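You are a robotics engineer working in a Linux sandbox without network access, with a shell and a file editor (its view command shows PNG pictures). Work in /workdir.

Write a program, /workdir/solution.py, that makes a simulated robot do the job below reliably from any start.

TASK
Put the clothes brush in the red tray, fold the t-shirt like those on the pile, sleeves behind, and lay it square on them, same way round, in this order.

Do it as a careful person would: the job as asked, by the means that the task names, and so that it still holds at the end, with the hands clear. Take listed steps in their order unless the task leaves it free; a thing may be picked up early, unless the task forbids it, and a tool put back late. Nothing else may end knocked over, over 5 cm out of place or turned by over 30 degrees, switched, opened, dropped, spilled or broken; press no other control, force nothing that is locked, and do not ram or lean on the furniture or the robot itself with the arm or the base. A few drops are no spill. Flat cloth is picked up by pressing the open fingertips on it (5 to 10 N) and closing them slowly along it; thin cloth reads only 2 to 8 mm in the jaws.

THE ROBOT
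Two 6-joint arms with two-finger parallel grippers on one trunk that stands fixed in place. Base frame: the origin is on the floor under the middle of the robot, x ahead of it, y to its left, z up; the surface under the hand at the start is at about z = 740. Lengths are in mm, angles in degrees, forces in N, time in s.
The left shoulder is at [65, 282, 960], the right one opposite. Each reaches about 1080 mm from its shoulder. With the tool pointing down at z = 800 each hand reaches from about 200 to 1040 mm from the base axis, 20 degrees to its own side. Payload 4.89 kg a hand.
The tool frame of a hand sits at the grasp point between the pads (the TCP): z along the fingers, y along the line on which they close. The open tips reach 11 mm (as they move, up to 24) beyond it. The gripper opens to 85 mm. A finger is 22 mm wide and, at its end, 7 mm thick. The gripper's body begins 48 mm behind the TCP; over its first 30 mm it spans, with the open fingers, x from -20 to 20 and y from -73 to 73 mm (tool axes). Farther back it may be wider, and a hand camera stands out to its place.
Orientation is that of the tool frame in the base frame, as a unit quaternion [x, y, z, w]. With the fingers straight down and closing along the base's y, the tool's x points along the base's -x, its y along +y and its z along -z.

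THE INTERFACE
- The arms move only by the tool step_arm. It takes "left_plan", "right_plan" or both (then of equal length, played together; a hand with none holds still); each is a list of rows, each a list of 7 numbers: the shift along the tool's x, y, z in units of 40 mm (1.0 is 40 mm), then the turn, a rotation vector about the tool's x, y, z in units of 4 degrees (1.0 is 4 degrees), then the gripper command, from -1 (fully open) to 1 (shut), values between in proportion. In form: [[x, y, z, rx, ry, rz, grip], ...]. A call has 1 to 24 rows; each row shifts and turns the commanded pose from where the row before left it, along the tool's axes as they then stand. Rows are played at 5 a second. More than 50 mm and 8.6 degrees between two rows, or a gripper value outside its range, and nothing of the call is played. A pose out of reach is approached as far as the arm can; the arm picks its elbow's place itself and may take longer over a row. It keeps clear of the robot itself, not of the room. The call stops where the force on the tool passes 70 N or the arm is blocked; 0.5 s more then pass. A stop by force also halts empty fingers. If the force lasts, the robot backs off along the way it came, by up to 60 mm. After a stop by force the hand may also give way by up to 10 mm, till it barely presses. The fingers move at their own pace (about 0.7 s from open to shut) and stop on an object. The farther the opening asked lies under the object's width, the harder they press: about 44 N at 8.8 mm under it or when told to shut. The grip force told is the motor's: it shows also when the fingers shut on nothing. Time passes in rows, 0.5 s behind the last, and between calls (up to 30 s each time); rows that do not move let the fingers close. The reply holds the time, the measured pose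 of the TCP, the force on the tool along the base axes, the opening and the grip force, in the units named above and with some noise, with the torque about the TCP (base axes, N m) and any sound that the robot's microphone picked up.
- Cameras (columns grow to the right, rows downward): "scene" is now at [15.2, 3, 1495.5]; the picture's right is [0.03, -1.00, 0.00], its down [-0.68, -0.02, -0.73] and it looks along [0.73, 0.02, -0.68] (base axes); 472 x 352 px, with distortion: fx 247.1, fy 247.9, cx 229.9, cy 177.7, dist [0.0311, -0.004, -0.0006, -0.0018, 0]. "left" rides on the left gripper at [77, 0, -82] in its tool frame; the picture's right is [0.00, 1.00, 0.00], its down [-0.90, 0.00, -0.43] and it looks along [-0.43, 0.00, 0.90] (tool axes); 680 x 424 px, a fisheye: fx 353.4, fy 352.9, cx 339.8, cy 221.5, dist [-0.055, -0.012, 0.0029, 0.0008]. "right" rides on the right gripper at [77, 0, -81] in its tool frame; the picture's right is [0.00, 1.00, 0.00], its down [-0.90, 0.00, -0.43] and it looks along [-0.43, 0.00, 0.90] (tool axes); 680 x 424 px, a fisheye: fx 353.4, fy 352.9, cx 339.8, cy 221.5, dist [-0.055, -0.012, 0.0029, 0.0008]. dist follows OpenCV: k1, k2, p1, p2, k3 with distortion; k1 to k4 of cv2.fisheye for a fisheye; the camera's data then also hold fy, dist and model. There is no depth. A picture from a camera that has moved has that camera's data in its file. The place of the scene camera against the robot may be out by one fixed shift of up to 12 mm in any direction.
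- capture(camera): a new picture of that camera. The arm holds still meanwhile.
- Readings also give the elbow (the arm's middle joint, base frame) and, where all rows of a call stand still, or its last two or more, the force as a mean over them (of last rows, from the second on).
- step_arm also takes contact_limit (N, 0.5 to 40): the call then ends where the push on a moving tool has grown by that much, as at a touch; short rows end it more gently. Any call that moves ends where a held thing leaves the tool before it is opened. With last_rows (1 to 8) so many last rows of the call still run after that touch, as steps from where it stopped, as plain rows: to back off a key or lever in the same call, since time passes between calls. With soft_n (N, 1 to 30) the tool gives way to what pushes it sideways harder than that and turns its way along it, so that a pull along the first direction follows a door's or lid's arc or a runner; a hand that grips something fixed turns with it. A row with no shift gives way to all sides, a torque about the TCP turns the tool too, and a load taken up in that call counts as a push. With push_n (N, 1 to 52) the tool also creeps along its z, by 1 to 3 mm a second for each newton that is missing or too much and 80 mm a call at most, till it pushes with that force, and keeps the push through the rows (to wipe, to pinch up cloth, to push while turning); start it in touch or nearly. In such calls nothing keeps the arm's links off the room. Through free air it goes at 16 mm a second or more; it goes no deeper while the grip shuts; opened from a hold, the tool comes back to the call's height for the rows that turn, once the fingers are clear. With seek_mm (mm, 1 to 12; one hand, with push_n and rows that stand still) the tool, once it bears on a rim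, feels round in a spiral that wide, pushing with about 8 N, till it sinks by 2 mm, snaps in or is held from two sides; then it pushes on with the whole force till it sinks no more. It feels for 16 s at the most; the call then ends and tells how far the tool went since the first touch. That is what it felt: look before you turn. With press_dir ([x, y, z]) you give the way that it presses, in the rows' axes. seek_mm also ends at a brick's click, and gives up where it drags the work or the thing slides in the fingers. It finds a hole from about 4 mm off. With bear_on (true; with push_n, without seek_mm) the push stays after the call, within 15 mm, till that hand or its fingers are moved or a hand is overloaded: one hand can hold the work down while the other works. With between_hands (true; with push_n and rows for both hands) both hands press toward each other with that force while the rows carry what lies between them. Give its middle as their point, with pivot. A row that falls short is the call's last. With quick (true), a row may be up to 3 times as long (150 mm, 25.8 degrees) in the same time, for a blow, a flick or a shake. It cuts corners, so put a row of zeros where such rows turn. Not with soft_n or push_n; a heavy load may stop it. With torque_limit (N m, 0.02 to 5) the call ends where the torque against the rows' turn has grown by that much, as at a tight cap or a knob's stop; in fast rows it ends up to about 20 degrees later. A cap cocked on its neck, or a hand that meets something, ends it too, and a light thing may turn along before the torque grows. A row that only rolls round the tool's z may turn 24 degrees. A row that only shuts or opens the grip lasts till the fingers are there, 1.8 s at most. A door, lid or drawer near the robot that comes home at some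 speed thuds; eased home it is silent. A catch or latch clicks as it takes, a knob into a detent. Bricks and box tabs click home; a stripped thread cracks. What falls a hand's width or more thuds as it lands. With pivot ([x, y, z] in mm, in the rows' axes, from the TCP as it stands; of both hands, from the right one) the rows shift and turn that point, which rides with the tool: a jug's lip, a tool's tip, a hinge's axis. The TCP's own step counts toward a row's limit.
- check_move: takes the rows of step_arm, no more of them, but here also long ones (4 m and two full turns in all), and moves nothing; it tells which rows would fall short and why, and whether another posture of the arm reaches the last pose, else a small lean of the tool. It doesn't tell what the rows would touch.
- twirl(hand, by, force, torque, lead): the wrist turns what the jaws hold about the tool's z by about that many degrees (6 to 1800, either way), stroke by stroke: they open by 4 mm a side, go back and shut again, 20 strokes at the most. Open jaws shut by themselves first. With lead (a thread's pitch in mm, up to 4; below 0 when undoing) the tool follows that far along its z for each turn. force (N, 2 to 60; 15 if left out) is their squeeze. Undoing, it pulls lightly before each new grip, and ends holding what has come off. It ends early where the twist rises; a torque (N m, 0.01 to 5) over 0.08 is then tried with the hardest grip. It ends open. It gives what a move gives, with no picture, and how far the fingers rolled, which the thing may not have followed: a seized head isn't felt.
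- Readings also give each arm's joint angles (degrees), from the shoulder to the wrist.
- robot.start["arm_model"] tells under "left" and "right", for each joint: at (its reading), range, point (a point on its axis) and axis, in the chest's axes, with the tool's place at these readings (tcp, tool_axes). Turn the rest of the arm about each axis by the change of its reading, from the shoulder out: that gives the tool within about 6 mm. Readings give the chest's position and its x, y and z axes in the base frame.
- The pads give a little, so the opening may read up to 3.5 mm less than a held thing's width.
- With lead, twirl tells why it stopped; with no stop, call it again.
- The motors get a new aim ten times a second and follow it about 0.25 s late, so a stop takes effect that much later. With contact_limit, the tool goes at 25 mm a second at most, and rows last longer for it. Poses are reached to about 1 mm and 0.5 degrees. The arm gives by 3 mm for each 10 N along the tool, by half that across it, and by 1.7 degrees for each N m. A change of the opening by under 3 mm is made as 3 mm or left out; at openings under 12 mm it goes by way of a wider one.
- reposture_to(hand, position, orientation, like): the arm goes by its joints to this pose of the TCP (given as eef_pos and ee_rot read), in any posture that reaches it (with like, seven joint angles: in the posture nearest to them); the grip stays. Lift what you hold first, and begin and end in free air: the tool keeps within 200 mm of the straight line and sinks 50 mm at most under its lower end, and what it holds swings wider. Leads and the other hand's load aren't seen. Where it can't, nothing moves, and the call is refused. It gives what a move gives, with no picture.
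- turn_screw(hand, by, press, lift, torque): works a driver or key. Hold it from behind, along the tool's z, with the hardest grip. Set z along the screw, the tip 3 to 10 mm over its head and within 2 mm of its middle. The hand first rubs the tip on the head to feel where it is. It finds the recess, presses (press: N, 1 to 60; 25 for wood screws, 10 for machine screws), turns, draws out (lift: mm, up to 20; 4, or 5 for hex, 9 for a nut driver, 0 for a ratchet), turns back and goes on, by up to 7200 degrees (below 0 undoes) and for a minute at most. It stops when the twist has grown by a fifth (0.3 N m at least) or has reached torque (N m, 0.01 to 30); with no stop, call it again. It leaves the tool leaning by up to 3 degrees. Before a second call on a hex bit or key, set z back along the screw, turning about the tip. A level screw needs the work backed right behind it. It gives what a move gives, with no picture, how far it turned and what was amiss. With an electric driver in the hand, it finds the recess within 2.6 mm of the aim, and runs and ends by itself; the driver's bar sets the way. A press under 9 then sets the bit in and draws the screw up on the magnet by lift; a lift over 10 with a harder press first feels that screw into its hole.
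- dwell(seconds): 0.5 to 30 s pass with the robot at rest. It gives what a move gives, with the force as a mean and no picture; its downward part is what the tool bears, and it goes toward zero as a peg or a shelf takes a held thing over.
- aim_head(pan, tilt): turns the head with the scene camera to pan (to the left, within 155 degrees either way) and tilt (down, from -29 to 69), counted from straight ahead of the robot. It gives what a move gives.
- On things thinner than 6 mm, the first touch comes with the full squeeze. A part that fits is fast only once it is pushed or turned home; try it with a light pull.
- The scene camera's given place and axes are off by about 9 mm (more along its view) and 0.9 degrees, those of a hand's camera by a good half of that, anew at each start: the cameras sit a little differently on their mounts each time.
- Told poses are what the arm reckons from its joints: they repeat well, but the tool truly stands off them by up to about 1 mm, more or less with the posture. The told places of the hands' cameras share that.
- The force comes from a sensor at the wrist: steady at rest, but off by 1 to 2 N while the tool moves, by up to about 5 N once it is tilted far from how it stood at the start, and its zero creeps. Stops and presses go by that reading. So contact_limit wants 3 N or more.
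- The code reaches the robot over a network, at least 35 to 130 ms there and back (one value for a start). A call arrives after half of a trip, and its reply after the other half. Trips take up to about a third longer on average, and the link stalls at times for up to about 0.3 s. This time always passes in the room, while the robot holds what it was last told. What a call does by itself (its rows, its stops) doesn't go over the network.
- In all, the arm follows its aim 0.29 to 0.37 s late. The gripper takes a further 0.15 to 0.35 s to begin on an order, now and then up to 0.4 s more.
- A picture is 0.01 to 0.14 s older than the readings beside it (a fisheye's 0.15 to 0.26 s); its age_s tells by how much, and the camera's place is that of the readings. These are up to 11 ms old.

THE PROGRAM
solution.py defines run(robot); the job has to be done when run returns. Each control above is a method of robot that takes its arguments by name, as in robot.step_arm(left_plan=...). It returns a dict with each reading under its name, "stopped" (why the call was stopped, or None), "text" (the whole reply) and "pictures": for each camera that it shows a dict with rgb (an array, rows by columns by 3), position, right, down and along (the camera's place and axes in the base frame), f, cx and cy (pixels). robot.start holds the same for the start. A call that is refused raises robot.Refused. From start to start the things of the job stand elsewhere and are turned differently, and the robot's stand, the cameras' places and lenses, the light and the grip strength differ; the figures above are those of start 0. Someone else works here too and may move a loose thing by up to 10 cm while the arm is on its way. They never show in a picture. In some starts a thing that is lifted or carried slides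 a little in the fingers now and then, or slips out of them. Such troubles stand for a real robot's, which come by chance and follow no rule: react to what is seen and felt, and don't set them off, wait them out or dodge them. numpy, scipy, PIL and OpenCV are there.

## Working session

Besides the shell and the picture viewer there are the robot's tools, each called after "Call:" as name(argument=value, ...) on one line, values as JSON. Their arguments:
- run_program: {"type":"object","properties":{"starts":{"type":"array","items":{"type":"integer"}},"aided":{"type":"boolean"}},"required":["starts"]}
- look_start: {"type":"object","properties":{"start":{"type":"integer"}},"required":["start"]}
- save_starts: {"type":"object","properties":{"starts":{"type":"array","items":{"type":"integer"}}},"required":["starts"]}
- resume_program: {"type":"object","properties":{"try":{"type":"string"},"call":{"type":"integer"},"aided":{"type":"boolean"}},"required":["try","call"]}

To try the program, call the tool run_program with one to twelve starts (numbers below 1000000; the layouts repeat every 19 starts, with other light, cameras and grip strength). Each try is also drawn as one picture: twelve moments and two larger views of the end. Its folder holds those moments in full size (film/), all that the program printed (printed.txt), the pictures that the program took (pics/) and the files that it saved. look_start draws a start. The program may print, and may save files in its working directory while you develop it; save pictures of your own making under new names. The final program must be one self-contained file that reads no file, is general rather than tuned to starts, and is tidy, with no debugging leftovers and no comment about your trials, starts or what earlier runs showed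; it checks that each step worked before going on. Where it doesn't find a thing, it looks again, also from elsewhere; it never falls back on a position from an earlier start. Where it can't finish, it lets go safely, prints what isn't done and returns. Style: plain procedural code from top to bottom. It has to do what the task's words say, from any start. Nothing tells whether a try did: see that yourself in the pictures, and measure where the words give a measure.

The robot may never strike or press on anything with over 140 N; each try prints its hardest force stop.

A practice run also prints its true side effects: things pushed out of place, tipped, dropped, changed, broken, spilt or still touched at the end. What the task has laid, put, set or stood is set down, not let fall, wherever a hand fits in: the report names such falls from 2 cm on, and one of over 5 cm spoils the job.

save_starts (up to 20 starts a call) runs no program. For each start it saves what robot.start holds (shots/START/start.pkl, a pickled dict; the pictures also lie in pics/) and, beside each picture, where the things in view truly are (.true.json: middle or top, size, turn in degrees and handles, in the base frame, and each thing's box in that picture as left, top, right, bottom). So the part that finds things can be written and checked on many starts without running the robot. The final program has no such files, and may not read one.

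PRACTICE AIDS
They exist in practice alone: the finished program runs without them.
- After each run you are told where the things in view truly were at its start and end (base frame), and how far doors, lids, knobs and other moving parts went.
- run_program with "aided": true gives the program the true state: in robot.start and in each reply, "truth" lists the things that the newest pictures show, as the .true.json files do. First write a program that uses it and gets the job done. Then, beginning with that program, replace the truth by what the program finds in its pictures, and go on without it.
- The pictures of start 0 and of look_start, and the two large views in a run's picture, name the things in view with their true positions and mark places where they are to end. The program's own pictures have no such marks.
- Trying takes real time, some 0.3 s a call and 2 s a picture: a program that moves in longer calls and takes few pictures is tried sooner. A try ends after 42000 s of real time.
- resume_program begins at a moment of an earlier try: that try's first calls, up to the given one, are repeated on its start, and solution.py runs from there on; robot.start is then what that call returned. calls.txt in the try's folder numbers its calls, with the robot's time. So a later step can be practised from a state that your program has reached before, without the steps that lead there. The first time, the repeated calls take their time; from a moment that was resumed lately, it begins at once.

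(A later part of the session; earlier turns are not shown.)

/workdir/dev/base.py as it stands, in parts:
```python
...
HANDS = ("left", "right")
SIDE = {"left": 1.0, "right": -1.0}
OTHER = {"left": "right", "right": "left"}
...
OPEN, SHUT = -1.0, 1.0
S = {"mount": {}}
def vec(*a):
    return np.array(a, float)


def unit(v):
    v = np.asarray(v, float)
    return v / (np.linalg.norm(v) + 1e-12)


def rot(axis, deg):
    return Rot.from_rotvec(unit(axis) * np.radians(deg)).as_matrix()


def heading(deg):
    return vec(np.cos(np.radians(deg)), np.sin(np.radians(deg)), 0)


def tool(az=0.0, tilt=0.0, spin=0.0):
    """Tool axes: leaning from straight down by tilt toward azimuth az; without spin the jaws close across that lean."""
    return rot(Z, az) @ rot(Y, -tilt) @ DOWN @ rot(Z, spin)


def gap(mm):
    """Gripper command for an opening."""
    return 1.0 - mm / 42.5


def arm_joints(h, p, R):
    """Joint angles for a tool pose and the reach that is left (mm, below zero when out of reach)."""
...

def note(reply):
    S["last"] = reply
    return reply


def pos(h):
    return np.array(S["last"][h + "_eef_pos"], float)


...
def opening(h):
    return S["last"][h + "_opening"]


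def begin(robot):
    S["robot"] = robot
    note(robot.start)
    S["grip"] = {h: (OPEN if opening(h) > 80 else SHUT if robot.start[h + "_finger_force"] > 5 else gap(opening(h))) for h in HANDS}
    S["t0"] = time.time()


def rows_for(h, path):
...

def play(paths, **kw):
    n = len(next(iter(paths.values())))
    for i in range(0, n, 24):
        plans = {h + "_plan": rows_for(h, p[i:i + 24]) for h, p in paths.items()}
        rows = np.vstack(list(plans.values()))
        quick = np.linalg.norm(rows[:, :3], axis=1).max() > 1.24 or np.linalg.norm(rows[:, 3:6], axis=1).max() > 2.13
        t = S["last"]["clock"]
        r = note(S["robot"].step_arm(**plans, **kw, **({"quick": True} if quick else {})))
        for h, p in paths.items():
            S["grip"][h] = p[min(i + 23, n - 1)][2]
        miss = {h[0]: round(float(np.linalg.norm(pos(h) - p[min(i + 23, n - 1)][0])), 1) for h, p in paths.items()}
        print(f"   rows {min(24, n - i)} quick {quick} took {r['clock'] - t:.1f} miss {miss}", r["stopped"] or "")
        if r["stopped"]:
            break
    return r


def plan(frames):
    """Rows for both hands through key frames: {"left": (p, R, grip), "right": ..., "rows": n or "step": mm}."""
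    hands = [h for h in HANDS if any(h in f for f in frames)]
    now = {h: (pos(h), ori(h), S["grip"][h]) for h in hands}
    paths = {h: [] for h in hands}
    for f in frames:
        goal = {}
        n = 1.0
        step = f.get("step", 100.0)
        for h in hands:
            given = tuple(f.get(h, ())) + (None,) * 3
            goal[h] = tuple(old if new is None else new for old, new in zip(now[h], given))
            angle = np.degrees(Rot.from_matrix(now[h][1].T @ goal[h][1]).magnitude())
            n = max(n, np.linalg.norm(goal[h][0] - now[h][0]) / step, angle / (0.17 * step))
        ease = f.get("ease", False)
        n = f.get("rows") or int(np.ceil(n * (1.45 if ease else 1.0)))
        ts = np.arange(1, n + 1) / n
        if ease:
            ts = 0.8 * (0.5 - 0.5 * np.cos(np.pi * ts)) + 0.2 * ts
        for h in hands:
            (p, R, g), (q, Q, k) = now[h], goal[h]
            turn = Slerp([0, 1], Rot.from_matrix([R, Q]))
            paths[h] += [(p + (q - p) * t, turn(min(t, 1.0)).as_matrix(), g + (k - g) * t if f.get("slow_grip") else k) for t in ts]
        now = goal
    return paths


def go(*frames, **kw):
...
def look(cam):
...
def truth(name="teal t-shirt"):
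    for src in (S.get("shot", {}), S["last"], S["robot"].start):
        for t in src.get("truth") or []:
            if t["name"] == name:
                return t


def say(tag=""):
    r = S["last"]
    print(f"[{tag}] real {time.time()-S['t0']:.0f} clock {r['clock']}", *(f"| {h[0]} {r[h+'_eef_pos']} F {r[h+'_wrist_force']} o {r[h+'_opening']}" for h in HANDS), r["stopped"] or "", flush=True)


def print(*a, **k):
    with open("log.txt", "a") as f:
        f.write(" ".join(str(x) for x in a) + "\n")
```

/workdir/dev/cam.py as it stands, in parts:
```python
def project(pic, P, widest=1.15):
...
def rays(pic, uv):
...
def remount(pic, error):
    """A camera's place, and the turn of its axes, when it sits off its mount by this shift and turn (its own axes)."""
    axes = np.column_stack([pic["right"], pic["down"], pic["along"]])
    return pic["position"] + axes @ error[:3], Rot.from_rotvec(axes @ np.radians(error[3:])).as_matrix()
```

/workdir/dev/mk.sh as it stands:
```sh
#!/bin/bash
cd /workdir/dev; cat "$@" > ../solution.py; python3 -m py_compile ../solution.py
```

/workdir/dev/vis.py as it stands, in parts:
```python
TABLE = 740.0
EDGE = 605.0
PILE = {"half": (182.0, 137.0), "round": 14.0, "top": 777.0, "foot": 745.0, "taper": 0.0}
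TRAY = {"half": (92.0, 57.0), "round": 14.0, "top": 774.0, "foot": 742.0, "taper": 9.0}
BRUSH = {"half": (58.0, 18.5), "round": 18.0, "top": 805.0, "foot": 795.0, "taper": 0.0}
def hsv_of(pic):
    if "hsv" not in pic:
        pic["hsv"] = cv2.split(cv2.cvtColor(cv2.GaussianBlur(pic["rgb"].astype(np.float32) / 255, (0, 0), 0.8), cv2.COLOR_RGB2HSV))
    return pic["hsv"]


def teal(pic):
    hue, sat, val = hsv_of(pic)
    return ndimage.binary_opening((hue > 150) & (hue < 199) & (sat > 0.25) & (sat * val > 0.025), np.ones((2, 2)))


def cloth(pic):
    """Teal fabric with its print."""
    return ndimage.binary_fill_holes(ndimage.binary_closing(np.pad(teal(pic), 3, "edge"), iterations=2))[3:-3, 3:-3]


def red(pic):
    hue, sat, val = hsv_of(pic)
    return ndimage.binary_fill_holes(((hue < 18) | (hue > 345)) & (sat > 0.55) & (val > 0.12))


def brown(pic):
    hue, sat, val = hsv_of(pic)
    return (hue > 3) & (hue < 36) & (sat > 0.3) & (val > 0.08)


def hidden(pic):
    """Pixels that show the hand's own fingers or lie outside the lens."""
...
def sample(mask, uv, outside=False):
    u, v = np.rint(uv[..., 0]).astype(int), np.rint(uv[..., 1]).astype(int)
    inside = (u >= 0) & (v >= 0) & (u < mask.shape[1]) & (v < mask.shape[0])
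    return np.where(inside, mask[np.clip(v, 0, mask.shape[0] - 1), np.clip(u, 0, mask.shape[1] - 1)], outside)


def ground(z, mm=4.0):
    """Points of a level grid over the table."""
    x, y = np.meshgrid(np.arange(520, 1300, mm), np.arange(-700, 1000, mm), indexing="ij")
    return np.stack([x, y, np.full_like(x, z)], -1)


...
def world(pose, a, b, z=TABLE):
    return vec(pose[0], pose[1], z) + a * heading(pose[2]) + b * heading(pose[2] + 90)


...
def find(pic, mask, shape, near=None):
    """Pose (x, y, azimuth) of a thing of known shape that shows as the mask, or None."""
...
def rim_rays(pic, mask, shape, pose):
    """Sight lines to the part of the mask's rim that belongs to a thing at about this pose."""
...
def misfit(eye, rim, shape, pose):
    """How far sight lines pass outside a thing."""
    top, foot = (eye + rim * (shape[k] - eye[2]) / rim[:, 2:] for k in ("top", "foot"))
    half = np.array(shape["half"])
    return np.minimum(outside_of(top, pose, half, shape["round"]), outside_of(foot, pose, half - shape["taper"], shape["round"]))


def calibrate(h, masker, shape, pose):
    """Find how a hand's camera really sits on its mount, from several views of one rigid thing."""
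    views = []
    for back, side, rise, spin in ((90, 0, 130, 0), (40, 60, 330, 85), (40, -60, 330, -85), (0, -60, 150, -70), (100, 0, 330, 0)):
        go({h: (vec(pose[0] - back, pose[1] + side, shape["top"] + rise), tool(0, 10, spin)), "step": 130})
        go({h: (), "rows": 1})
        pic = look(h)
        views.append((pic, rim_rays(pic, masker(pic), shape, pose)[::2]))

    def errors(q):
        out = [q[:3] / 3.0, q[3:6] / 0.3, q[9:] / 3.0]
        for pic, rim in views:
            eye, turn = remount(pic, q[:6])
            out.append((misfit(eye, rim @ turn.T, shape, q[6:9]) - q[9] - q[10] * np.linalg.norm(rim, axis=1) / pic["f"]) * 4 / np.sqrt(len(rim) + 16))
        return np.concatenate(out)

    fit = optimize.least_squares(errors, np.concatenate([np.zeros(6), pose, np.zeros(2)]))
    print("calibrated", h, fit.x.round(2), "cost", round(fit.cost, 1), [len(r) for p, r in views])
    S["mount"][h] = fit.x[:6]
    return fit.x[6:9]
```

```bash
cd /workdir/dev; python3 - <<'E'
s=open('base.py').read()
i=s.index('def note(reply)')
s=s[:i]+'''def within(h, p, R, axis=None):
    """The pose with the tool leaning outward (about the axis, if given) as little as the arm needs to reach it."""
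    across = np.cross((p - vec(60, 420 * SIDE[h], 0)) * vec(1, 1, 0), Z)
    axis = across if axis is None else axis * np.sign(axis @ across)
    leans = [rot(axis, a) @ R for a in range(0, 101, 2)]
    spare = np.array([arm_joints(h, p, Q)[1] for Q in leans])
    return p, leans[np.argmax(np.minimum(spare, 14.0))]


'''+s[i:]
i=s.index('def play('); j=s.index('def plan(')
s=s[:i]+'''class Trouble(Exception):
    """A step did not go as planned."""


def play(paths, **kw):
    n = len(next(iter(paths.values())))
    for i in range(0, n, 24):
        plans = {h + "_plan": rows_for(h, p[i:i + 24]) for h, p in paths.items()}
        rows = np.vstack(list(plans.values()))
        quick = np.linalg.norm(rows[:, :3], axis=1).max() > 1.24 or np.linalg.norm(rows[:, 3:6], axis=1).max() > 2.13
        t = S["last"]["clock"]
        r = note(S["robot"].step_arm(**plans, **kw, **({"quick": True} if quick else {})))
        ends = {h: p[min(i + 23, n - 1)] for h, p in paths.items()}
        S["grip"].update({h: end[2] for h, end in ends.items()})
        miss = max(np.linalg.norm(pos(h) - end[0]) for h, end in ends.items())
        print(f"   rows {min(24, n - i)} quick {quick} took {r['clock'] - t:.1f} miss {miss:.0f}", r["stopped"] or "")
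        if kw:
            return r
        if r["stopped"] or miss > 25:
            raise Trouble(r["stopped"] or "a hand fell short")
    return r


'''+s[j:]
open('base.py','w').write(s)

s=open('vis.py').read()
i=s.index('def calibrate(')
s=s[:i]+'''def calibrate(h, masker, shape, pose):
    """Find how a hand's camera really sits on its mount, from several views of one rigid thing."""
    views = []
    for back, side, rise, spin in ((70, 0, 110, 0), (30, 60, 300, 85), (0, -50, 130, -70), (30, -60, 300, -85), (150, 0, 350, 0)):
        go({h: within(h, vec(pose[0] - back, pose[1] + side, shape["top"] + rise), tool(0, 10, spin)), "step": 130}, {h: (), "rows": 2})
        pic = look(h)
        pose = find(pic, masker(pic), shape, pose) if not views else pose
        if pose is None:
            return
        views.append((pic, rim_rays(pic, masker(pic), shape, pose)[::2]))

    def errors(q):
        out = [q[:3] / 3.0, q[3:6] / 0.3, q[9:] / 3.0]
        for pic, rim in views:
            eye, turn = remount(pic, q[:6])
            e = misfit(eye, rim @ turn.T, shape, q[6:9]) - q[9] - q[10] * np.linalg.norm(rim, axis=1) / pic["f"]
            out.append(np.sign(e) * np.sqrt(np.log1p(e * e)) * 8 / np.sqrt(len(rim) + 16))
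        return np.concatenate(out)

    fit = optimize.least_squares(errors, np.concatenate([np.zeros(6), pose, np.zeros(2)]))
    print("calibrated", h, fit.x.round(1), "cost", round(fit.cost, 1))
    if np.abs(fit.x[:3]).max() < 14 and np.abs(fit.x[3:6]).max() < 1.6:
        S["mount"][h] = fit.x[:6]


def pile_cover(pic):
    """Where the pile shows in a picture."""
    a, b, z = np.meshgrid(np.linspace(-200, 200, 9), np.linspace(-155, 155, 9), [738, 785])
    uv = project(pic, world(S["pile"], a[..., None], b[..., None], 0) + z[..., None] * Z, 1.5).reshape(-1, 2)
    uv = uv[uv[:, 0] > -900]
    cover = np.zeros(pic["rgb"].shape[:2], np.uint8)
    if len(uv) > 2:
        cv2.fillConvexPoly(cover, cv2.convexHull(uv.astype(np.int32)), 1)
    return ndimage.binary_dilation(cover, iterations=2 if pic["model"] == "fisheye" else 6)


def largest(mask):
    labels, n = ndimage.label(mask)
    return labels == np.bincount(labels.ravel(), minlength=2)[1:].argmax() + 1


def shirt_points(pic, z=TABLE + 4):
    """Points of the table that the shirt covers, and those that can't be seen."""
    G = ground(z, 3.0)
    G = G[G[:, 0, 0] > EDGE - 10]
    uv = project(pic, G)
    unseen = sample(hidden(pic) | pile_cover(pic), uv, True)
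    return G[largest(ndimage.binary_opening(sample(cloth(pic), uv) & ~unseen))], G[unseen]


def hanging_points(pic, top):
    """The cloth that hangs under the point top, as points on the upright plane through it."""
    v, u = np.nonzero(largest(ndimage.binary_opening(cloth(pic) & ~pile_cover(pic), iterations=2)))
    if len(u) < 200:
        raise Trouble("the shirt isn't seen hanging")
    d = rays(pic, np.stack([u, v], -1))
    return pic["position"] + d * (top[0] - pic["position"][0]) / d[:, :1]


def lowest_of(P):
    return P[P[:, 2] < P[:, 2].min() + 8].mean(0)


def print_share(pic):
    """How much of the shirt in view is covered by the coloured dots and the lettering."""
    hue, sat, val = hsv_of(pic)
    shirt = ndimage.binary_erosion(largest(cloth(pic) & ~pile_cover(pic)), iterations=3)
    return (shirt & ~teal(pic) & (val > np.median(val[shirt]))).sum() / max(shirt.sum(), 1)
'''
s=s.replace('''    return (hue > 3) & (hue < 36) & (sat > 0.3) & (val > 0.08)''','''    wood = (hue > 3) & (hue < 36) & (val > 0.08)
    return ndimage.binary_fill_holes(wood & np.where(cloth(pic), sat > 0.3, (sat > 0.42) & (hue < 29)) & ~ndimage.binary_opening(red(pic), iterations=12))''')
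open('vis.py','w').write(s)
E
cat > rig.py <<'E'


REST = {"left": (vec(560, 520, 1080), tool(0, 10), OPEN), "right": (vec(560, -480, 1080), tool(0, 10), OPEN)}


def view(h, spot, height=430.0):
    """A hand's picture of a spot of the table, clear of its own fingers."""
    out = unit((vec(*spot[:2], 0) - vec(60, 420 * SIDE[h], 0)))
    go({h: (*within(h, vec(*spot[:2], TABLE + height) - 0.3 * height * out, tool(np.degrees(np.arctan2(out[1], out[0])), 8)), OPEN), "step": 130}, {h: (), "rows": 1})
    return look(h)


def search(masker, shape, hand, spot):
    """Look for a rigid thing at a spot, then all over the table."""
    spots = [(hand, spot)] + [(h, (x, y * SIDE[h])) for y in (400, 50, 650) for h in HANDS for x in (850,)]
    for h, where in spots:
        pic = view(h, where)
        pose = find(pic, masker(pic), shape)
        if pose is not None:
            return pose
        go({h: REST[h]})
    raise Trouble("a thing isn't found")


def square(az):
    return (az + 90) % 180 - 90


def lower_to_touch(h, z):
    """Set down what the hand holds; it should touch with the hand at about the height z."""
    go({h: (vec(*pos(h)[:2], z + 8),), "step": 25})
    go({h: (vec(*pos(h)[:2], z - 12),)}, contact_limit=4)


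def grip_brush(h, pose, level):
    p = vec(*pose[:2], level + 25)
    go({h: (*within(h, p + 70 * Z, tool(square(pose[2])), heading(pose[2] + 90)), gap(72))}, {h: (p,), "step": 35}, {h: (None, None, gap(28)), "rows": 1})
    if not 30 < opening(h) < 50:
        raise Trouble("the brush isn't in the hand")


def let_go(h, width, rise=110):
    go({h: (None, None, gap(width)), "rows": 1}, {h: (pos(h) + 40 * Z,), "step": 40}, {h: (pos(h) + rise * Z,)})


def brush_to_tray(brush, tray):
    grip_brush("right", brush, 779)
    p = pos("right")
    relay = vec(690, 200, 0)
    go({"right": (p + 22 * Z,), "step": 22}, {"right": (vec(672, p[1], 826), tool(75)), "step": 70}, {"right": (vec(672, -140, 826), tool(90)), "step": 70},
       {"right": (vec(675, 120, 800), tool(60)), "step": 80}, {"right": (relay + 790 * Z, tool(30)), "step": 60})
    lower_to_touch("right", 765)
    let_go("right", 70)
    go({"right": REST["right"], "step": 130})
    pic = view("left", relay, 260)
    low = {**BRUSH, "top": 766.0, "foot": 756.0}
    brush = find(pic, brown(pic), low, relay)
    print("relay", brush, truth("clothes brush"))
    grip_brush("left", brush, TABLE)
    go({"left": (pos("left") + 50 * Z,), "step": 30}, {"left": (world(tray, 0, 6, 815), tool(tray[2])), "step": 70})
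    lower_to_touch("left", 769)
    let_go("left", 52, 60)


def move_tray(tray, goal):
    """Slide the tray by its right wall."""
    go({"left": (world(tray, 0, -52, 840), tool(tray[2]), gap(32))}, {"left": (world(tray, 0, -52, 783),), "step": 30}, {"left": (None, None, SHUT), "rows": 1},
       {"left": (world(goal, 0, -52, 785), tool(goal[2])), "step": 50})
    say("tray")
    let_go("left", 32)
E
cat > unf.py <<'E'


def wide(h):
    """Tool axes with the jaws closing along x and the camera on the outer side."""
    return tool(0, 0, 90 * SIDE[h])


def carry(h, x, y, z):
    return within(h, vec(x, y, z), wide(h))


def tr(tag):
    t = truth()
    if t:
        f = lambda k: np.round(t[k]).astype(int).tolist()
        print("  truth", tag, "H1 H2 S1 S2", f("own_corners"), "neck", f("neck"), "open", t["lies_open"], "top", t["top_z"], "corners", f("corners"))


def holds(h):
    return S["grip"][h] == SHUT and opening(h) > 0.6


def pinch(spots, width=50.0, level=TABLE, force=7.0):
    """Press the fingertips on the cloth and close them along it. spots: hand -> (point, azimuth of the ridge toward the cloth)."""
    poses = {}
    for h, (p, az) in spots.items():
        p = vec(p[0], p[1], level + 8)
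        R = within(h, p + 50 * Z, tool(az), heading(az + 90))[1]
        poses[h] = (p - 21 * R[:, 2] + 11 * np.hypot(R[0, 2], R[1, 2]) * Z, R)
    go({h: (p + 50 * Z, R, gap(width)) for h, (p, R) in poses.items()}, {**poses, "step": 30})
    say("hover")
    grips = [gap(width)] * 3 + list(np.linspace(gap(width), SHUT, 4)[1:])
    note(S["robot"].step_arm(**{h + "_plan": [[0, 0, 0, 0, 0, 0, float(g)] for g in grips] for h in spots}, push_n=force))
    S["grip"].update({h: SHUT for h in spots})
    say("pinched")
    return all(holds(h) for h in spots)


def hover(h, spot, az, height=250.0):
    """Where a hand that is turned to the azimuth az sees the spot in front of its fingers."""
    return (*within(h, vec(spot[0], spot[1], TABLE + height) + 0.1 * height * heading(az), tool(az)), OPEN)


def take_tip(h, az):
    """Pinch the tip of the shirt that points away from the azimuth az. The hand already hovers near it."""
    for attempt in range(4):
        pic = look(h)
        tr("tip")
        P, unseen = shirt_points(pic)
        if len(P) < 150:
            go({h: hover(h, pos(h), az, 430)})
            continue
        depth = P @ heading(az)
        tip = P[depth < depth.min() + 4].mean(0)
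        tip = P[np.argmin(np.linalg.norm(P - tip, axis=1))]
        if np.linalg.norm(unseen - tip, axis=1).min() < 12 and attempt < 2:
            go({h: hover(h, tip - 50 * heading(az), az, 300)})
            continue
        inward = unit(P[np.linalg.norm(P - tip, axis=1) < 60].mean(0) - tip)
        turn = np.clip((np.degrees(np.arctan2(inward[1], inward[0])) - az + 180) % 360 - 180, -40, 40)
        print("  tip", tip.round(), "turn", round(turn))
        if pinch({h: (tip + 24 * inward, az + turn)}):
            return
        go({h: (pos(h) + 30 * Z, None, gap(40))}, {h: hover(h, tip, az)})
    raise Trouble("the shirt's tip can't be pinched")


def lay_tail(h):
    """Hang the shirt from hand h, draw it out over the table, and pinch its far end with the other hand."""
    k, s = OTHER[h], SIDE[h]
    top = vec(720, 70 - 70 * s, 1570)
    p = pos(h)
    frames = [{h: carry(h, 0.5 * (p[0] + top[0]), 0.7 * p[1] + 0.3 * top[1], 1150), "step": 120}, {h: carry(h, *top), k: REST[k], "step": 130}]
    if holds(k):
        q = pos(k)
        frames = [{h: (p + 40 * Z,), k: (q - 60 * Z + 40 * unit(p - q), None, OPEN), "rows": 3}, {**frames[0], k: (q + 120 * Z - 60 * X,)}, frames[1]]
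    go(*frames)
    pic = look("scene")
    tr("hang")
    low = lowest_of(hanging_points(pic, top + 20 * X))
    length = np.clip(top[2] - low[2], 300, 800)
    print("  hang", low.round(), round(length))
    end = vec(740, top[1] + s * (length + 40), 890)
    go({h: carry(h, 730, top[1] + 15 * s, TABLE + length + 15), "step": 130}, {h: carry(h, 740, top[1] + s * (0.6 * length), TABLE + 0.6 * length), "step": 100},
       {h: carry(h, *end), k: hover(k, vec(750, top[1] + 50 * s, 0), 90 * s), "step": 100})
    take_tip(k, 90 * s)
    return np.linalg.norm(pos(h) - pos(k))


def stretch(width, x, y, z, step=100):
    return {**{h: carry(h, x, y + 0.5 * width * SIDE[h], z) for h in HANDS}, "step": step}


def unfold(h):
    """From one hand's hold to the side hold: a hem corner in the left hand, the sleeve of that side in the right."""
    for turn in range(8):
        span = lay_tail(h)
        print("SPAN", round(span))
        h = OTHER[h]
        if span < 715:
            continue
        mid = 0.5 * (pos("left") + pos("right"))
        go(stretch(span - 40, 720, 0.6 * mid[1], 1000), stretch(span, 690, 60, 1300))
        say("diagonal")
        pic = look("scene")
        tr("diagonal")
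        low = lowest_of(hanging_points(pic, vec(700, 0, 0)))
        print("  low", low.round(), "print", print_share(pic))
        drop, off = 1300 - low[2], low[1] - 60
        if not (340 < drop < 540 and 90 < abs(off) < 300):
            continue
        y = 90 if off > 0 else 290
        go(stretch(span, 660, y, TABLE + drop + 10), stretch(span - 10, 960, y, 900, 80))
        p = pos("right")
        go({"right": (p - 50 * Z, None, OPEN), "rows": 3}, {"right": (p + 100 * Z - 80 * X,)}, {"right": hover("right", vec(690, y + off, 0), 0), "step": 130})
        take_tip("right", 0)
        if off > 0:
            return
        h = "right"
    raise Trouble("the shirt doesn't open out")


def lay_flat():
    p, q = pos("left"), pos("right")
    go({"right": carry("right", q[0] + 20, q[1] - 40, 950), "left": carry("left", p[0] - 80, p[1], 1050)}, stretch(490, 700, 200, 1300), stretch(515, 600, 150, 1450))
    say("side")
    pic = look("scene")
    tr("side")
    print("  print", print_share(pic))
    y = 250
    if print_share(pic) > 0.01:
        go(stretch(515, 500, y, 1400), stretch(515, 500, y, 1050), {"left": carry("left", 930, y + 255, 790), "right": carry("right", 1020, y - 255, 790), "step": 50})
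        way = 1
    else:
        go(stretch(515, 900, y - 30, 1440), {"left": carry("left", 1080, y + 255, 1180), "right": carry("right", 1000, y - 255, 1270)},
           {"left": carry("left", 1050, y + 255, 1000), "right": carry("right", 990, y - 255, 1080)},
           {"left": carry("left", 750, y + 255, 785), "right": carry("right", 645, y - 255, 785), "step": 50})
        way = -1
    say("flat")
    go({h: (None, None, gap(50)) for h in HANDS}, {h: (pos(h) + 60 * Z,) for h in HANDS}, {h: (vec(700, y + 200 * SIDE[h], 1150), tool(0, 12), OPEN) for h in HANDS}, {"left": (), "rows": 1})
    look("left"); look("right"); look("scene"); tr("flat")
    return way
E
cat > e7.py <<'E'


def run(robot):
    np.set_printoptions(suppress=True, linewidth=200)
    begin(robot)
    try:
        S["pile"] = search(cloth, PILE, "right", (880, -370))
        brush = search(brown, BRUSH, "right", S["pile"])
        calibrate("right", brown, BRUSH, brush)
        pic = look("right")
        brush, S["pile"] = find(pic, brown(pic), BRUSH, brush), find(pic, cloth(pic), PILE, S["pile"])
        tray = search(red, TRAY, "left", (800, 430))
        calibrate("left", red, TRAY, tray)
        pic = look("left")
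        tray = find(pic, red(pic), TRAY, tray)
        print("found", S["pile"], brush, tray)
        brush_to_tray(brush, tray)
        move_tray(tray, vec(740, 880, 10))
        go({"left": hover("left", vec(850, 100, 0), -90, 330), "step": 130})
        take_tip("left", -90)
        unfold("left")
        lay_flat()
    except Trouble as e:
        say("TROUBLE " + str(e))
        look("scene"); tr("trouble")
E
./mk.sh base.py cam.py vis.py rig.py unf.py e7.py
cat > lg.sh <<'E'
#!/bin/bash
for d in "$@"; do echo "== $d"; grep -v "^   rows.* $" /workdir/runs/$d/log.txt | grep -v "^.hover\|^calibrated\|^found\|^relay\|changed by as much" | sed 's/\.[0-9]\([],]\)/\1/g; s/F \[[^]]*\] //g; s/ corners.*//; s/, /,/g; s/H1 H2 S1 S2//; s/real [0-9]* //' | cut -c1-150; done
E
cat > fake.py <<'E'
"""Dry run of solution.py's motion code is not possible without pictures; this only checks names."""
import ast,sys,builtins
src=open('/workdir/solution.py').read(); t=ast.parse(src)
defined=set(dir(builtins))
for n in ast.walk(t):
    if isinstance(n,(ast.FunctionDef,ast.ClassDef)): defined.add(n.name)
    elif isinstance(n,ast.arg): defined.add(n.arg)
    elif isinstance(n,ast.Name) and isinstance(n.ctx,ast.Store): defined.add(n.id)
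    elif isinstance(n,ast.alias): defined.add((n.asname or n.name).split('.')[0])
    elif isinstance(n,ast.ExceptHandler) and n.name: defined.add(n.name)
used={n.id for n in ast.walk(t) if isinstance(n,ast.Name) and isinstance(n.ctx,ast.Load)}
print('undefined',used-defined, 'unused',[n.name for n in t.body if isinstance(n,ast.FunctionDef) and n.name not in used and n.name!='run'])
E
python3 fake.py
python3 - <<'E'
import sys; sys.path.insert(0,'/workdir/dev')
exec(open('/workdir/solution.py').read())
import builtins; print=builtins.print
def chk(h,*p):
    q,R=carry(h,*p); j,m=arm_joints(h,q,R); print(h,p,'tilt',round(np.degrees(np.arccos(-R[2,2]))),j.round(),round(m))
chk('left',720,0,1570);chk('right',720,140,1570);chk('left',740,840,890);chk('right',740,-700,890);chk('right',960,-290,900);chk('right',960,-90,900);chk('left',960,670,900)
chk('right',900,-37,1440);chk('left',900,477,1440);chk('left',1080,505,1180);chk('right',1000,-5,1270);chk('right',1020,-5,790);chk('right',500,-5,1400);chk('left',500,505,1050);chk('right',600,-107,1450)
for h,sp,az in (('left',(850,100),-90),('right',(750,50),90),('right',(690,290),0),('left',(750,90),-90)):
    q,R,_=hover(h,vec(*sp,0),az); j,m=arm_joints(h,q,R); print(h,q,'tilt',round(np.degrees(np.arccos(-R[2,2]))),j.round(),round(m), R[:,0].round(1))
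for az in (0,75,90,130): print(arm_joints('right',vec(672,-140,826),tool(az))[0].round(), arm_joints('left',vec(740,100,826),tool(-az))[0].round())
print(arm_joints('left',vec(740,830,783),tool(10)))
E
```

```text
undefined set() unused []
left (720, 0, 1570) tilt 66 [ 19.  27.  26. 118.  77. -63.] 20
right (720, 140, 1570) tilt 86 [ 28.  38.  23. 147.  78. -51.] 16<stdin>:5: RuntimeWarning: invalid value encountered in arccos
Traceback (most recent call last):
  File "<stdin>", line 6, in <module>
  File "<stdin>", line 5, in chk
ValueError: cannot convert float NaN to integer
```

```bash
cd /workdir/dev; cat > kin.py <<'E'
exec(open('/workdir/solution.py').read())
import builtins; print=builtins.print
np.set_printoptions(suppress=True, linewidth=200)
def show(h,q,R,*_):
    j,m=arm_joints(h,q,R); print(h,np.round(q),'tilt',round(np.degrees(np.arccos(np.clip(-R[2,2],-1,1)))),j.round(),round(m),'cam',R[:,0].round(1))
def chk(h,*p): show(h,*carry(h,*p))
E
python3 - <<'E'
exec(open('/workdir/dev/kin.py').read())
chk('left',740,840,890);chk('right',740,-700,890);chk('right',960,-290,900);chk('right',960,-90,900);chk('left',960,670,900)
chk('right',900,-37,1440);chk('left',900,477,1440);chk('left',1080,505,1180);chk('right',1000,-5,1270);chk('right',1020,-5,790);chk('right',500,-5,1400);chk('left',500,505,1050);chk('right',600,-107,1450)
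for h,sp,az in (('left',(850,100),-90),('right',(750,50),90),('right',(690,290),0),('left',(750,90),-90)):
    show(h,*hover(h,vec(*sp,0),az))
for az in (0,75,90,130): show('right',vec(672,-140,826),tool(az)); show('left',vec(740,100,826),tool(-az))
show('left',vec(740,830,783),tool(10))
E
```

```text
left [740. 840. 890.] tilt 0 [ -41.   47.   60.  107.   90. -131.] 108 cam [-0.  1.  0.]
right [ 740. -700.  890.] tilt 0 [ -33.   39.   75.  114.   90. -123.] 171 cam [-0. -1.  0.]
right [ 960. -290.  900.] tilt 4 [ -0.  67.  22.  93.  89. -90.] 15 cam [ 0. -1. -0.]
right [960. -90. 900.] tilt 16 [ 11.  68.  24. 108.  88. -78.] 18 cam [ 0.  -1.  -0.1]
left [960. 670. 900.] tilt 10 [ -24.   67.   24.  101.   89. -114.] 17 cam [-0.  1.  0.]
right [ 900.  -37. 1440.] tilt 70 [ 13.  43.  23. 136.  80. -69.] 17 cam [ 0.2 -0.9 -0.4]
left [ 900.  477. 1440.] tilt 52 [ -16.   34.   26.  111.   81. -101.] 21 cam [-0.   1.   0.1]
left [1080.  505. 1180.] tilt 58 [ -14.   59.   24.  141.   82. -100.] 18 cam [-0.   1.   0.1]
right [1000.   -5. 1270.] tilt 78 [ 14.  61.  22. 160.  80. -68.] 15 cam [ 0.3 -0.9 -0.4]
right [1020.   -5.  790.] tilt 42 [ 15.  83.  23. 148.  84. -73.] 16 cam [ 0.1 -1.  -0.3]
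right [ 500.   -5. 1400.] tilt 10 [ 30.  23.  24.  56.  88. -60.] 18 cam [ 0.  -1.  -0.1]
left [ 500.  505. 1050.] tilt 0 [ -28.   -7.  111.  103.   90. -118.] 351 cam [-0.  1.  0.]
right [ 600. -107. 1450.] tilt 22 [ 16.  20.  24.  66.  85. -73.] 18 cam [ 0.  -1.  -0.2]
left [850.  75. 990.] tilt 0 [ 15.  59.  24.  83.  90. -75.] 18 cam [-0.  1.  0.]
right [750.  75. 990.] tilt 0 [ 27.  55.  31.  86.  90. -63.] 30 cam [-0. -1.  0.]
right [715. 290. 990.] tilt 22 [ 39.  64.  22. 107.  87.  39.] 15 cam [-1.   0.  -0.3]
left [750.  65. 990.] tilt 0 [ 17.  40.  57.  98.  90. -73.] 99 cam [-0.  1.  0.]
right [ 672. -140.  826.] tilt 0 [ 13.  36.  92. 127.  90.  13.] 247 cam [-1.  0.  0.]
left [740. 100. 826.] tilt 0 [ 15.  45.  75. 120.  90.  15.] 168 cam [-1.  0.  0.]
right [ 672. -140.  826.] tilt 0 [ 13.  36.  92. 127.  90. -62.] 247 cam [-0.3 -1.   0. ]
left [740. 100. 826.] tilt 0 [ 15.  45.  75. 120.  90. -60.] 168 cam [-0.3  1.   0. ]
right [ 672. -140.  826.] tilt 0 [ 13.  36.  92. 127.  90. -77.] 247 cam [-0. -1.  0.]
left [740. 100. 826.] tilt 0 [ 15.  45.  75. 120.  90. -75.] 168 cam [-0.  1.  0.]
right [ 672. -140.  826.] tilt 0 [  13.   36.   92.  127.   90. -117.] 247 cam [ 0.6 -0.8  0. ]
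left [740. 100. 826.] tilt 0 [  15.   45.   75.  120.   90. -115.] 168 cam [0.6 0.8 0. ]
left [740. 830. 783.] tilt 0 [-41.  53.  66. 119.  90. -31.] 131 cam [-1.  -0.2  0. ]
```

```bash
cd /workdir/dev; python3 - <<'E'
s=open('unf.py').read()
i=s.index('def hover('); j=s.index('def take_tip(')
s=s[:i]+s[j:]
open('unf.py','w').write(s)
s=open('rig.py').read()
i=s.index('def view('); j=s.index('def search(')
s=s[:i]+'''def hover(h, spot, az=0.0, height=250.0):
    """Where a hand that is turned to the azimuth az sees a spot of the table, clear of its own fingers."""
    p = vec(spot[0], spot[1], TABLE + height)
    for _ in range(8):
        R = within(h, p, tool(az))[1]
        eye, sight = p + R @ vec(77, 0, -82), R @ vec(-0.23, 0, 1)
        p[:2] += 0.35 * (spot[:2] - (eye + sight * (TABLE - eye[2]) / sight[2])[:2])
    return (*within(h, p, tool(az)), OPEN)


def view(h, spot, height=430.0, az=0.0):
    go({h: hover(h, spot, az, height), "step": 130}, {h: (), "rows": 1})
    return look(h)


'''+s[j:]
open('rig.py','w').write(s)
E
./mk.sh base.py cam.py vis.py rig.py unf.py e7.py; python3 fake.py; python3 - <<'E'
exec(open('/workdir/dev/kin.py').read())
for h,sp,az,H in (('left',(850,100),-90,330),('right',(750,50),90,250),('right',(690,290),0,250),('left',(750,90),-90,250),('right',(880,-370),0,430),('left',(800,430),0,430),('left',(850,50),0,430)):
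    show(h,*hover(h,sp,az,H))
E
```

```text
undefined set() unused []
left [ 839.  121. 1070.] tilt 2 [ 12.  51.  26.  80.  90. -78.] 21 cam [ 0.  1. -0.]
right [750.  51. 990.] tilt 0 [ 25.  51.  37.  89.  90. -65.] 43 cam [-0. -1.  0.]
right [661. 257. 990.] tilt 10 [40. 59. 27. 95. 88. 40.] 22 cam [-1.   0.  -0.1]
left [750.  89. 990.] tilt 0 [ 16.  39.  60.  99.  90. -74.] 109 cam [-0.  1.  0.]
right [ 836. -370. 1170.] tilt 2 [-6. 43. 26. 71. 90. -6.] 22 cam [-1.  0. -0.]
left [ 761.  430. 1170.] tilt 0 [-12.  29.  50.  78.  90. -12.] 76 cam [-1.  0.  0.]
left [ 773.   68. 1170.] tilt 4 [16. 46. 22. 72. 89. 16.] 15 cam [-1.  -0.  -0.1]
```

Call:
run_program(starts=[0,2,3,5,7,9], aided=true)

```text
start 0: the program ran to its end; ended at 205 s after 103 calls; force stops 0; side effects: tee caddy was pushed out of place; studio tee is still touched; picture: runs/010_start0/film.png
truly, at the start (base frame, mm): clothes brush middle [912.0, -353.0, 795.0], turned -80.0 degrees; tee caddy top [804.0, 438.0, 744.0], turned -97.0 degrees; teal t-shirt middle [847.0, -29.0, 784.0], its own corners (two of the hem, then the upper outer ends) [[855.0, -122.0, 743.0], [829.0, -18.0, 742.0], [972.0, -109.0, 752.0], [788.0, -97.0, 741.0]], the middle of its top edge [879.0, 81.0, 744.0], 12% lying open; red tray middle [804.0, 438.0, 757.0], turned -97.0 degrees; folded teal t-shirt middle [922.0, -371.0, 769.0], turned -94.0 degrees; folded teal t-shirt middle [916.0, -365.0, 750.0], turned -96.0 degrees
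truly, at the end (base frame, mm): clothes brush middle [741.0, 890.0, 760.0], turned -80.0 degrees; tee caddy top [742.0, 882.0, 744.0], turned -80.0 degrees; teal t-shirt middle [729.0, -259.0, 775.0], its own corners (two of the hem, then the upper outer ends) [[787.0, -100.0, 746.0], [683.0, 119.0, 741.0], [713.0, -53.0, 741.0], [736.0, -614.0, 819.0]], the middle of its top edge [729.0, -386.0, 742.0], 35% lying open; face cloth middle [638.0, -803.0, 743.0], its own corners [[740.0, -681.0, 744.0], [523.0, -698.0, 743.0], [539.0, -917.0, 743.0], [756.0, -900.0, 743.0]], 100% lying open; folded teal t-shirt middle [922.0, -371.0, 769.0], turned -93.0 degrees; folded teal t-shirt middle [916.0, -365.0, 750.0], turned -96.0 degrees

start 2: the program ran to its end; ended at 200 s after 94 calls; force stops 0; side effects: tee caddy was pushed out of place; studio tee is still touched; picture: runs/010_start2/film.png
truly, at the start (base frame, mm): clothes brush middle [912.0, -307.0, 795.0], turned -80.0 degrees; tee caddy top [822.0, 452.0, 744.0], turned -73.0 degrees; teal t-shirt middle [893.0, -12.0, 784.0], its own corners (two of the hem, then the upper outer ends) [[885.0, 82.0, 743.0], [911.0, -23.0, 742.0], [767.0, 68.0, 752.0], [952.0, 57.0, 741.0]], the middle of its top edge [861.0, -121.0, 744.0], 12% lying open; folded teal t-shirt middle [922.0, -326.0, 769.0], turned -94.0 degrees; folded teal t-shirt middle [916.0, -320.0, 750.0], turned -97.0 degrees; red tray middle [822.0, 452.0, 757.0], turned -73.0 degrees
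truly, at the end (base frame, mm): clothes brush middle [740.0, 887.0, 760.0], turned -80.0 degrees; tee caddy top [742.0, 881.0, 744.0], turned -80.0 degrees; teal t-shirt middle [484.0, 523.0, 798.0], its own corners (two of the hem, then the upper outer ends) [[503.0, 544.0, 1206.0], [367.0, 470.0, 819.0], [561.0, 555.0, 469.0], [391.0, 514.0, 691.0]], the middle of its top edge [443.0, 641.0, 564.0], 9% lying open

start 3: the program ran to its end; ended at 178 s after 89 calls; force stops 0; side effects: tee caddy was pushed out of place; studio tee is still touched; picture: runs/010_start3/film.png
truly, at the start (base frame, mm): clothes brush middle [892.0, -370.0, 795.0], turned -89.0 degrees; tee caddy top [839.0, 438.0, 744.0], turned -101.0 degrees; teal t-shirt middle [893.0, -12.0, 784.0], its own corners (two of the hem, then the upper outer ends) [[885.0, 82.0, 743.0], [911.0, -23.0, 742.0], [767.0, 68.0, 752.0], [952.0, 57.0, 741.0]], the middle of its top edge [861.0, -121.0, 744.0], 12% lying open; folded teal t-shirt middle [899.0, -389.0, 769.0], turned -102.0 degrees; folded teal t-shirt middle [894.0, -382.0, 750.0], turned -105.0 degrees
truly, at the end (base frame, mm): clothes brush middle [741.0, 892.0, 760.0], turned -82.0 degrees; teal t-shirt middle [692.0, 429.0, 815.0], its own corners (two of the hem, then the upper outer ends) [[754.0, 463.0, 791.0], [704.0, 313.0, 1140.0], [626.0, 593.0, 772.0], [801.0, 307.0, 747.0]], the middle of its top edge [639.0, 453.0, 741.0], 18% lying open

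start 5: the program ran to its end; ended at 134 s after 75 calls; force stops 0; side effects: tee caddy was pushed out of place; studio tee is still touched; picture: runs/010_start5/film.png
truly, at the start (base frame, mm): clothes brush middle [922.0, -325.0, 795.0], turned -57.0 degrees; tee caddy top [836.0, 445.0, 744.0], turned -97.0 degrees; teal t-shirt middle [847.0, -29.0, 784.0], its own corners (two of the hem, then the upper outer ends) [[855.0, -122.0, 743.0], [829.0, -18.0, 742.0], [972.0, -109.0, 752.0], [788.0, -97.0, 741.0]], the middle of its top edge [879.0, 81.0, 744.0], 12% lying open
truly, at the end (base frame, mm): clothes brush middle [737.0, 887.0, 760.0], turned -80.0 degrees; teal t-shirt middle [687.0, 406.0, 810.0], its own corners (two of the hem, then the upper outer ends) [[635.0, 476.0, 801.0], [710.0, 314.0, 1149.0], [594.0, 507.0, 669.0], [716.0, 243.0, 755.0]], the middle of its top edge [695.0, 436.0, 741.0], 15% lying open

start 7: the program ran to its end; ended at 145 s after 79 calls; force stops 0; side effects: tee caddy was pushed out of place; picture: runs/010_start7/film.png
truly, at the start (base frame, mm): clothes brush middle [889.0, -403.0, 795.0], turned -70.0 degrees; tee caddy top [831.0, 446.0, 744.0], turned -75.0 degrees; teal t-shirt middle [847.0, -29.0, 784.0], its own corners (two of the hem, then the upper outer ends) [[855.0, -122.0, 743.0], [829.0, -18.0, 742.0], [972.0, -109.0, 752.0], [788.0, -97.0, 741.0]], the middle of its top edge [879.0, 81.0, 744.0], 12% lying open; folded teal t-shirt middle [902.0, -419.0, 769.0], turned -83.0 degrees; folded teal t-shirt middle [895.0, -414.0, 750.0], turned -86.0 degrees; red tray middle [831.0, 446.0, 757.0], turned -75.0 degrees
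truly, at the end (base frame, mm): clothes brush middle [739.0, 891.0, 760.0], turned -80.0 degrees; tee caddy top [742.0, 882.0, 744.0], turned -80.0 degrees; teal t-shirt middle [861.0, 149.0, 751.0], its own corners (two of the hem, then the upper outer ends) [[1067.0, 378.0, 744.0], [767.0, 538.0, 749.0], [794.0, 59.0, 748.0], [986.0, 29.0, 741.0]], the middle of its top edge [774.0, -74.0, 742.0], 59% lying open

start 9: the program ran to its end; ended at 137 s after 79 calls; force stops 0; side effects: tee caddy was pushed out of place; picture: runs/010_start9/film.png
truly, at the start (base frame, mm): clothes brush middle [847.0, -338.0, 795.0], turned -83.0 degrees; tee caddy top [781.0, 449.0, 744.0], turned -94.0 degrees; teal t-shirt middle [893.0, -12.0, 784.0], its own corners (two of the hem, then the upper outer ends) [[885.0, 82.0, 743.0], [911.0, -23.0, 742.0], [767.0, 68.0, 752.0], [952.0, 57.0, 741.0]], the middle of its top edge [861.0, -121.0, 744.0], 12% lying open; folded teal t-shirt middle [856.0, -357.0, 769.0], turned -97.0 degrees
truly, at the end (base frame, mm): clothes brush middle [743.0, 893.0, 760.0], turned -80.0 degrees; tee caddy top [739.0, 881.0, 744.0], turned -80.0 degrees; teal t-shirt middle [785.0, 193.0, 730.0], its own corners (two of the hem, then the upper outer ends) [[933.0, 545.0, 747.0], [683.0, 254.0, 753.0], [599.0, 61.0, 531.0], [1043.0, 102.0, 754.0]], the middle of its top edge [743.0, -84.0, 744.0], 57% lying open
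```

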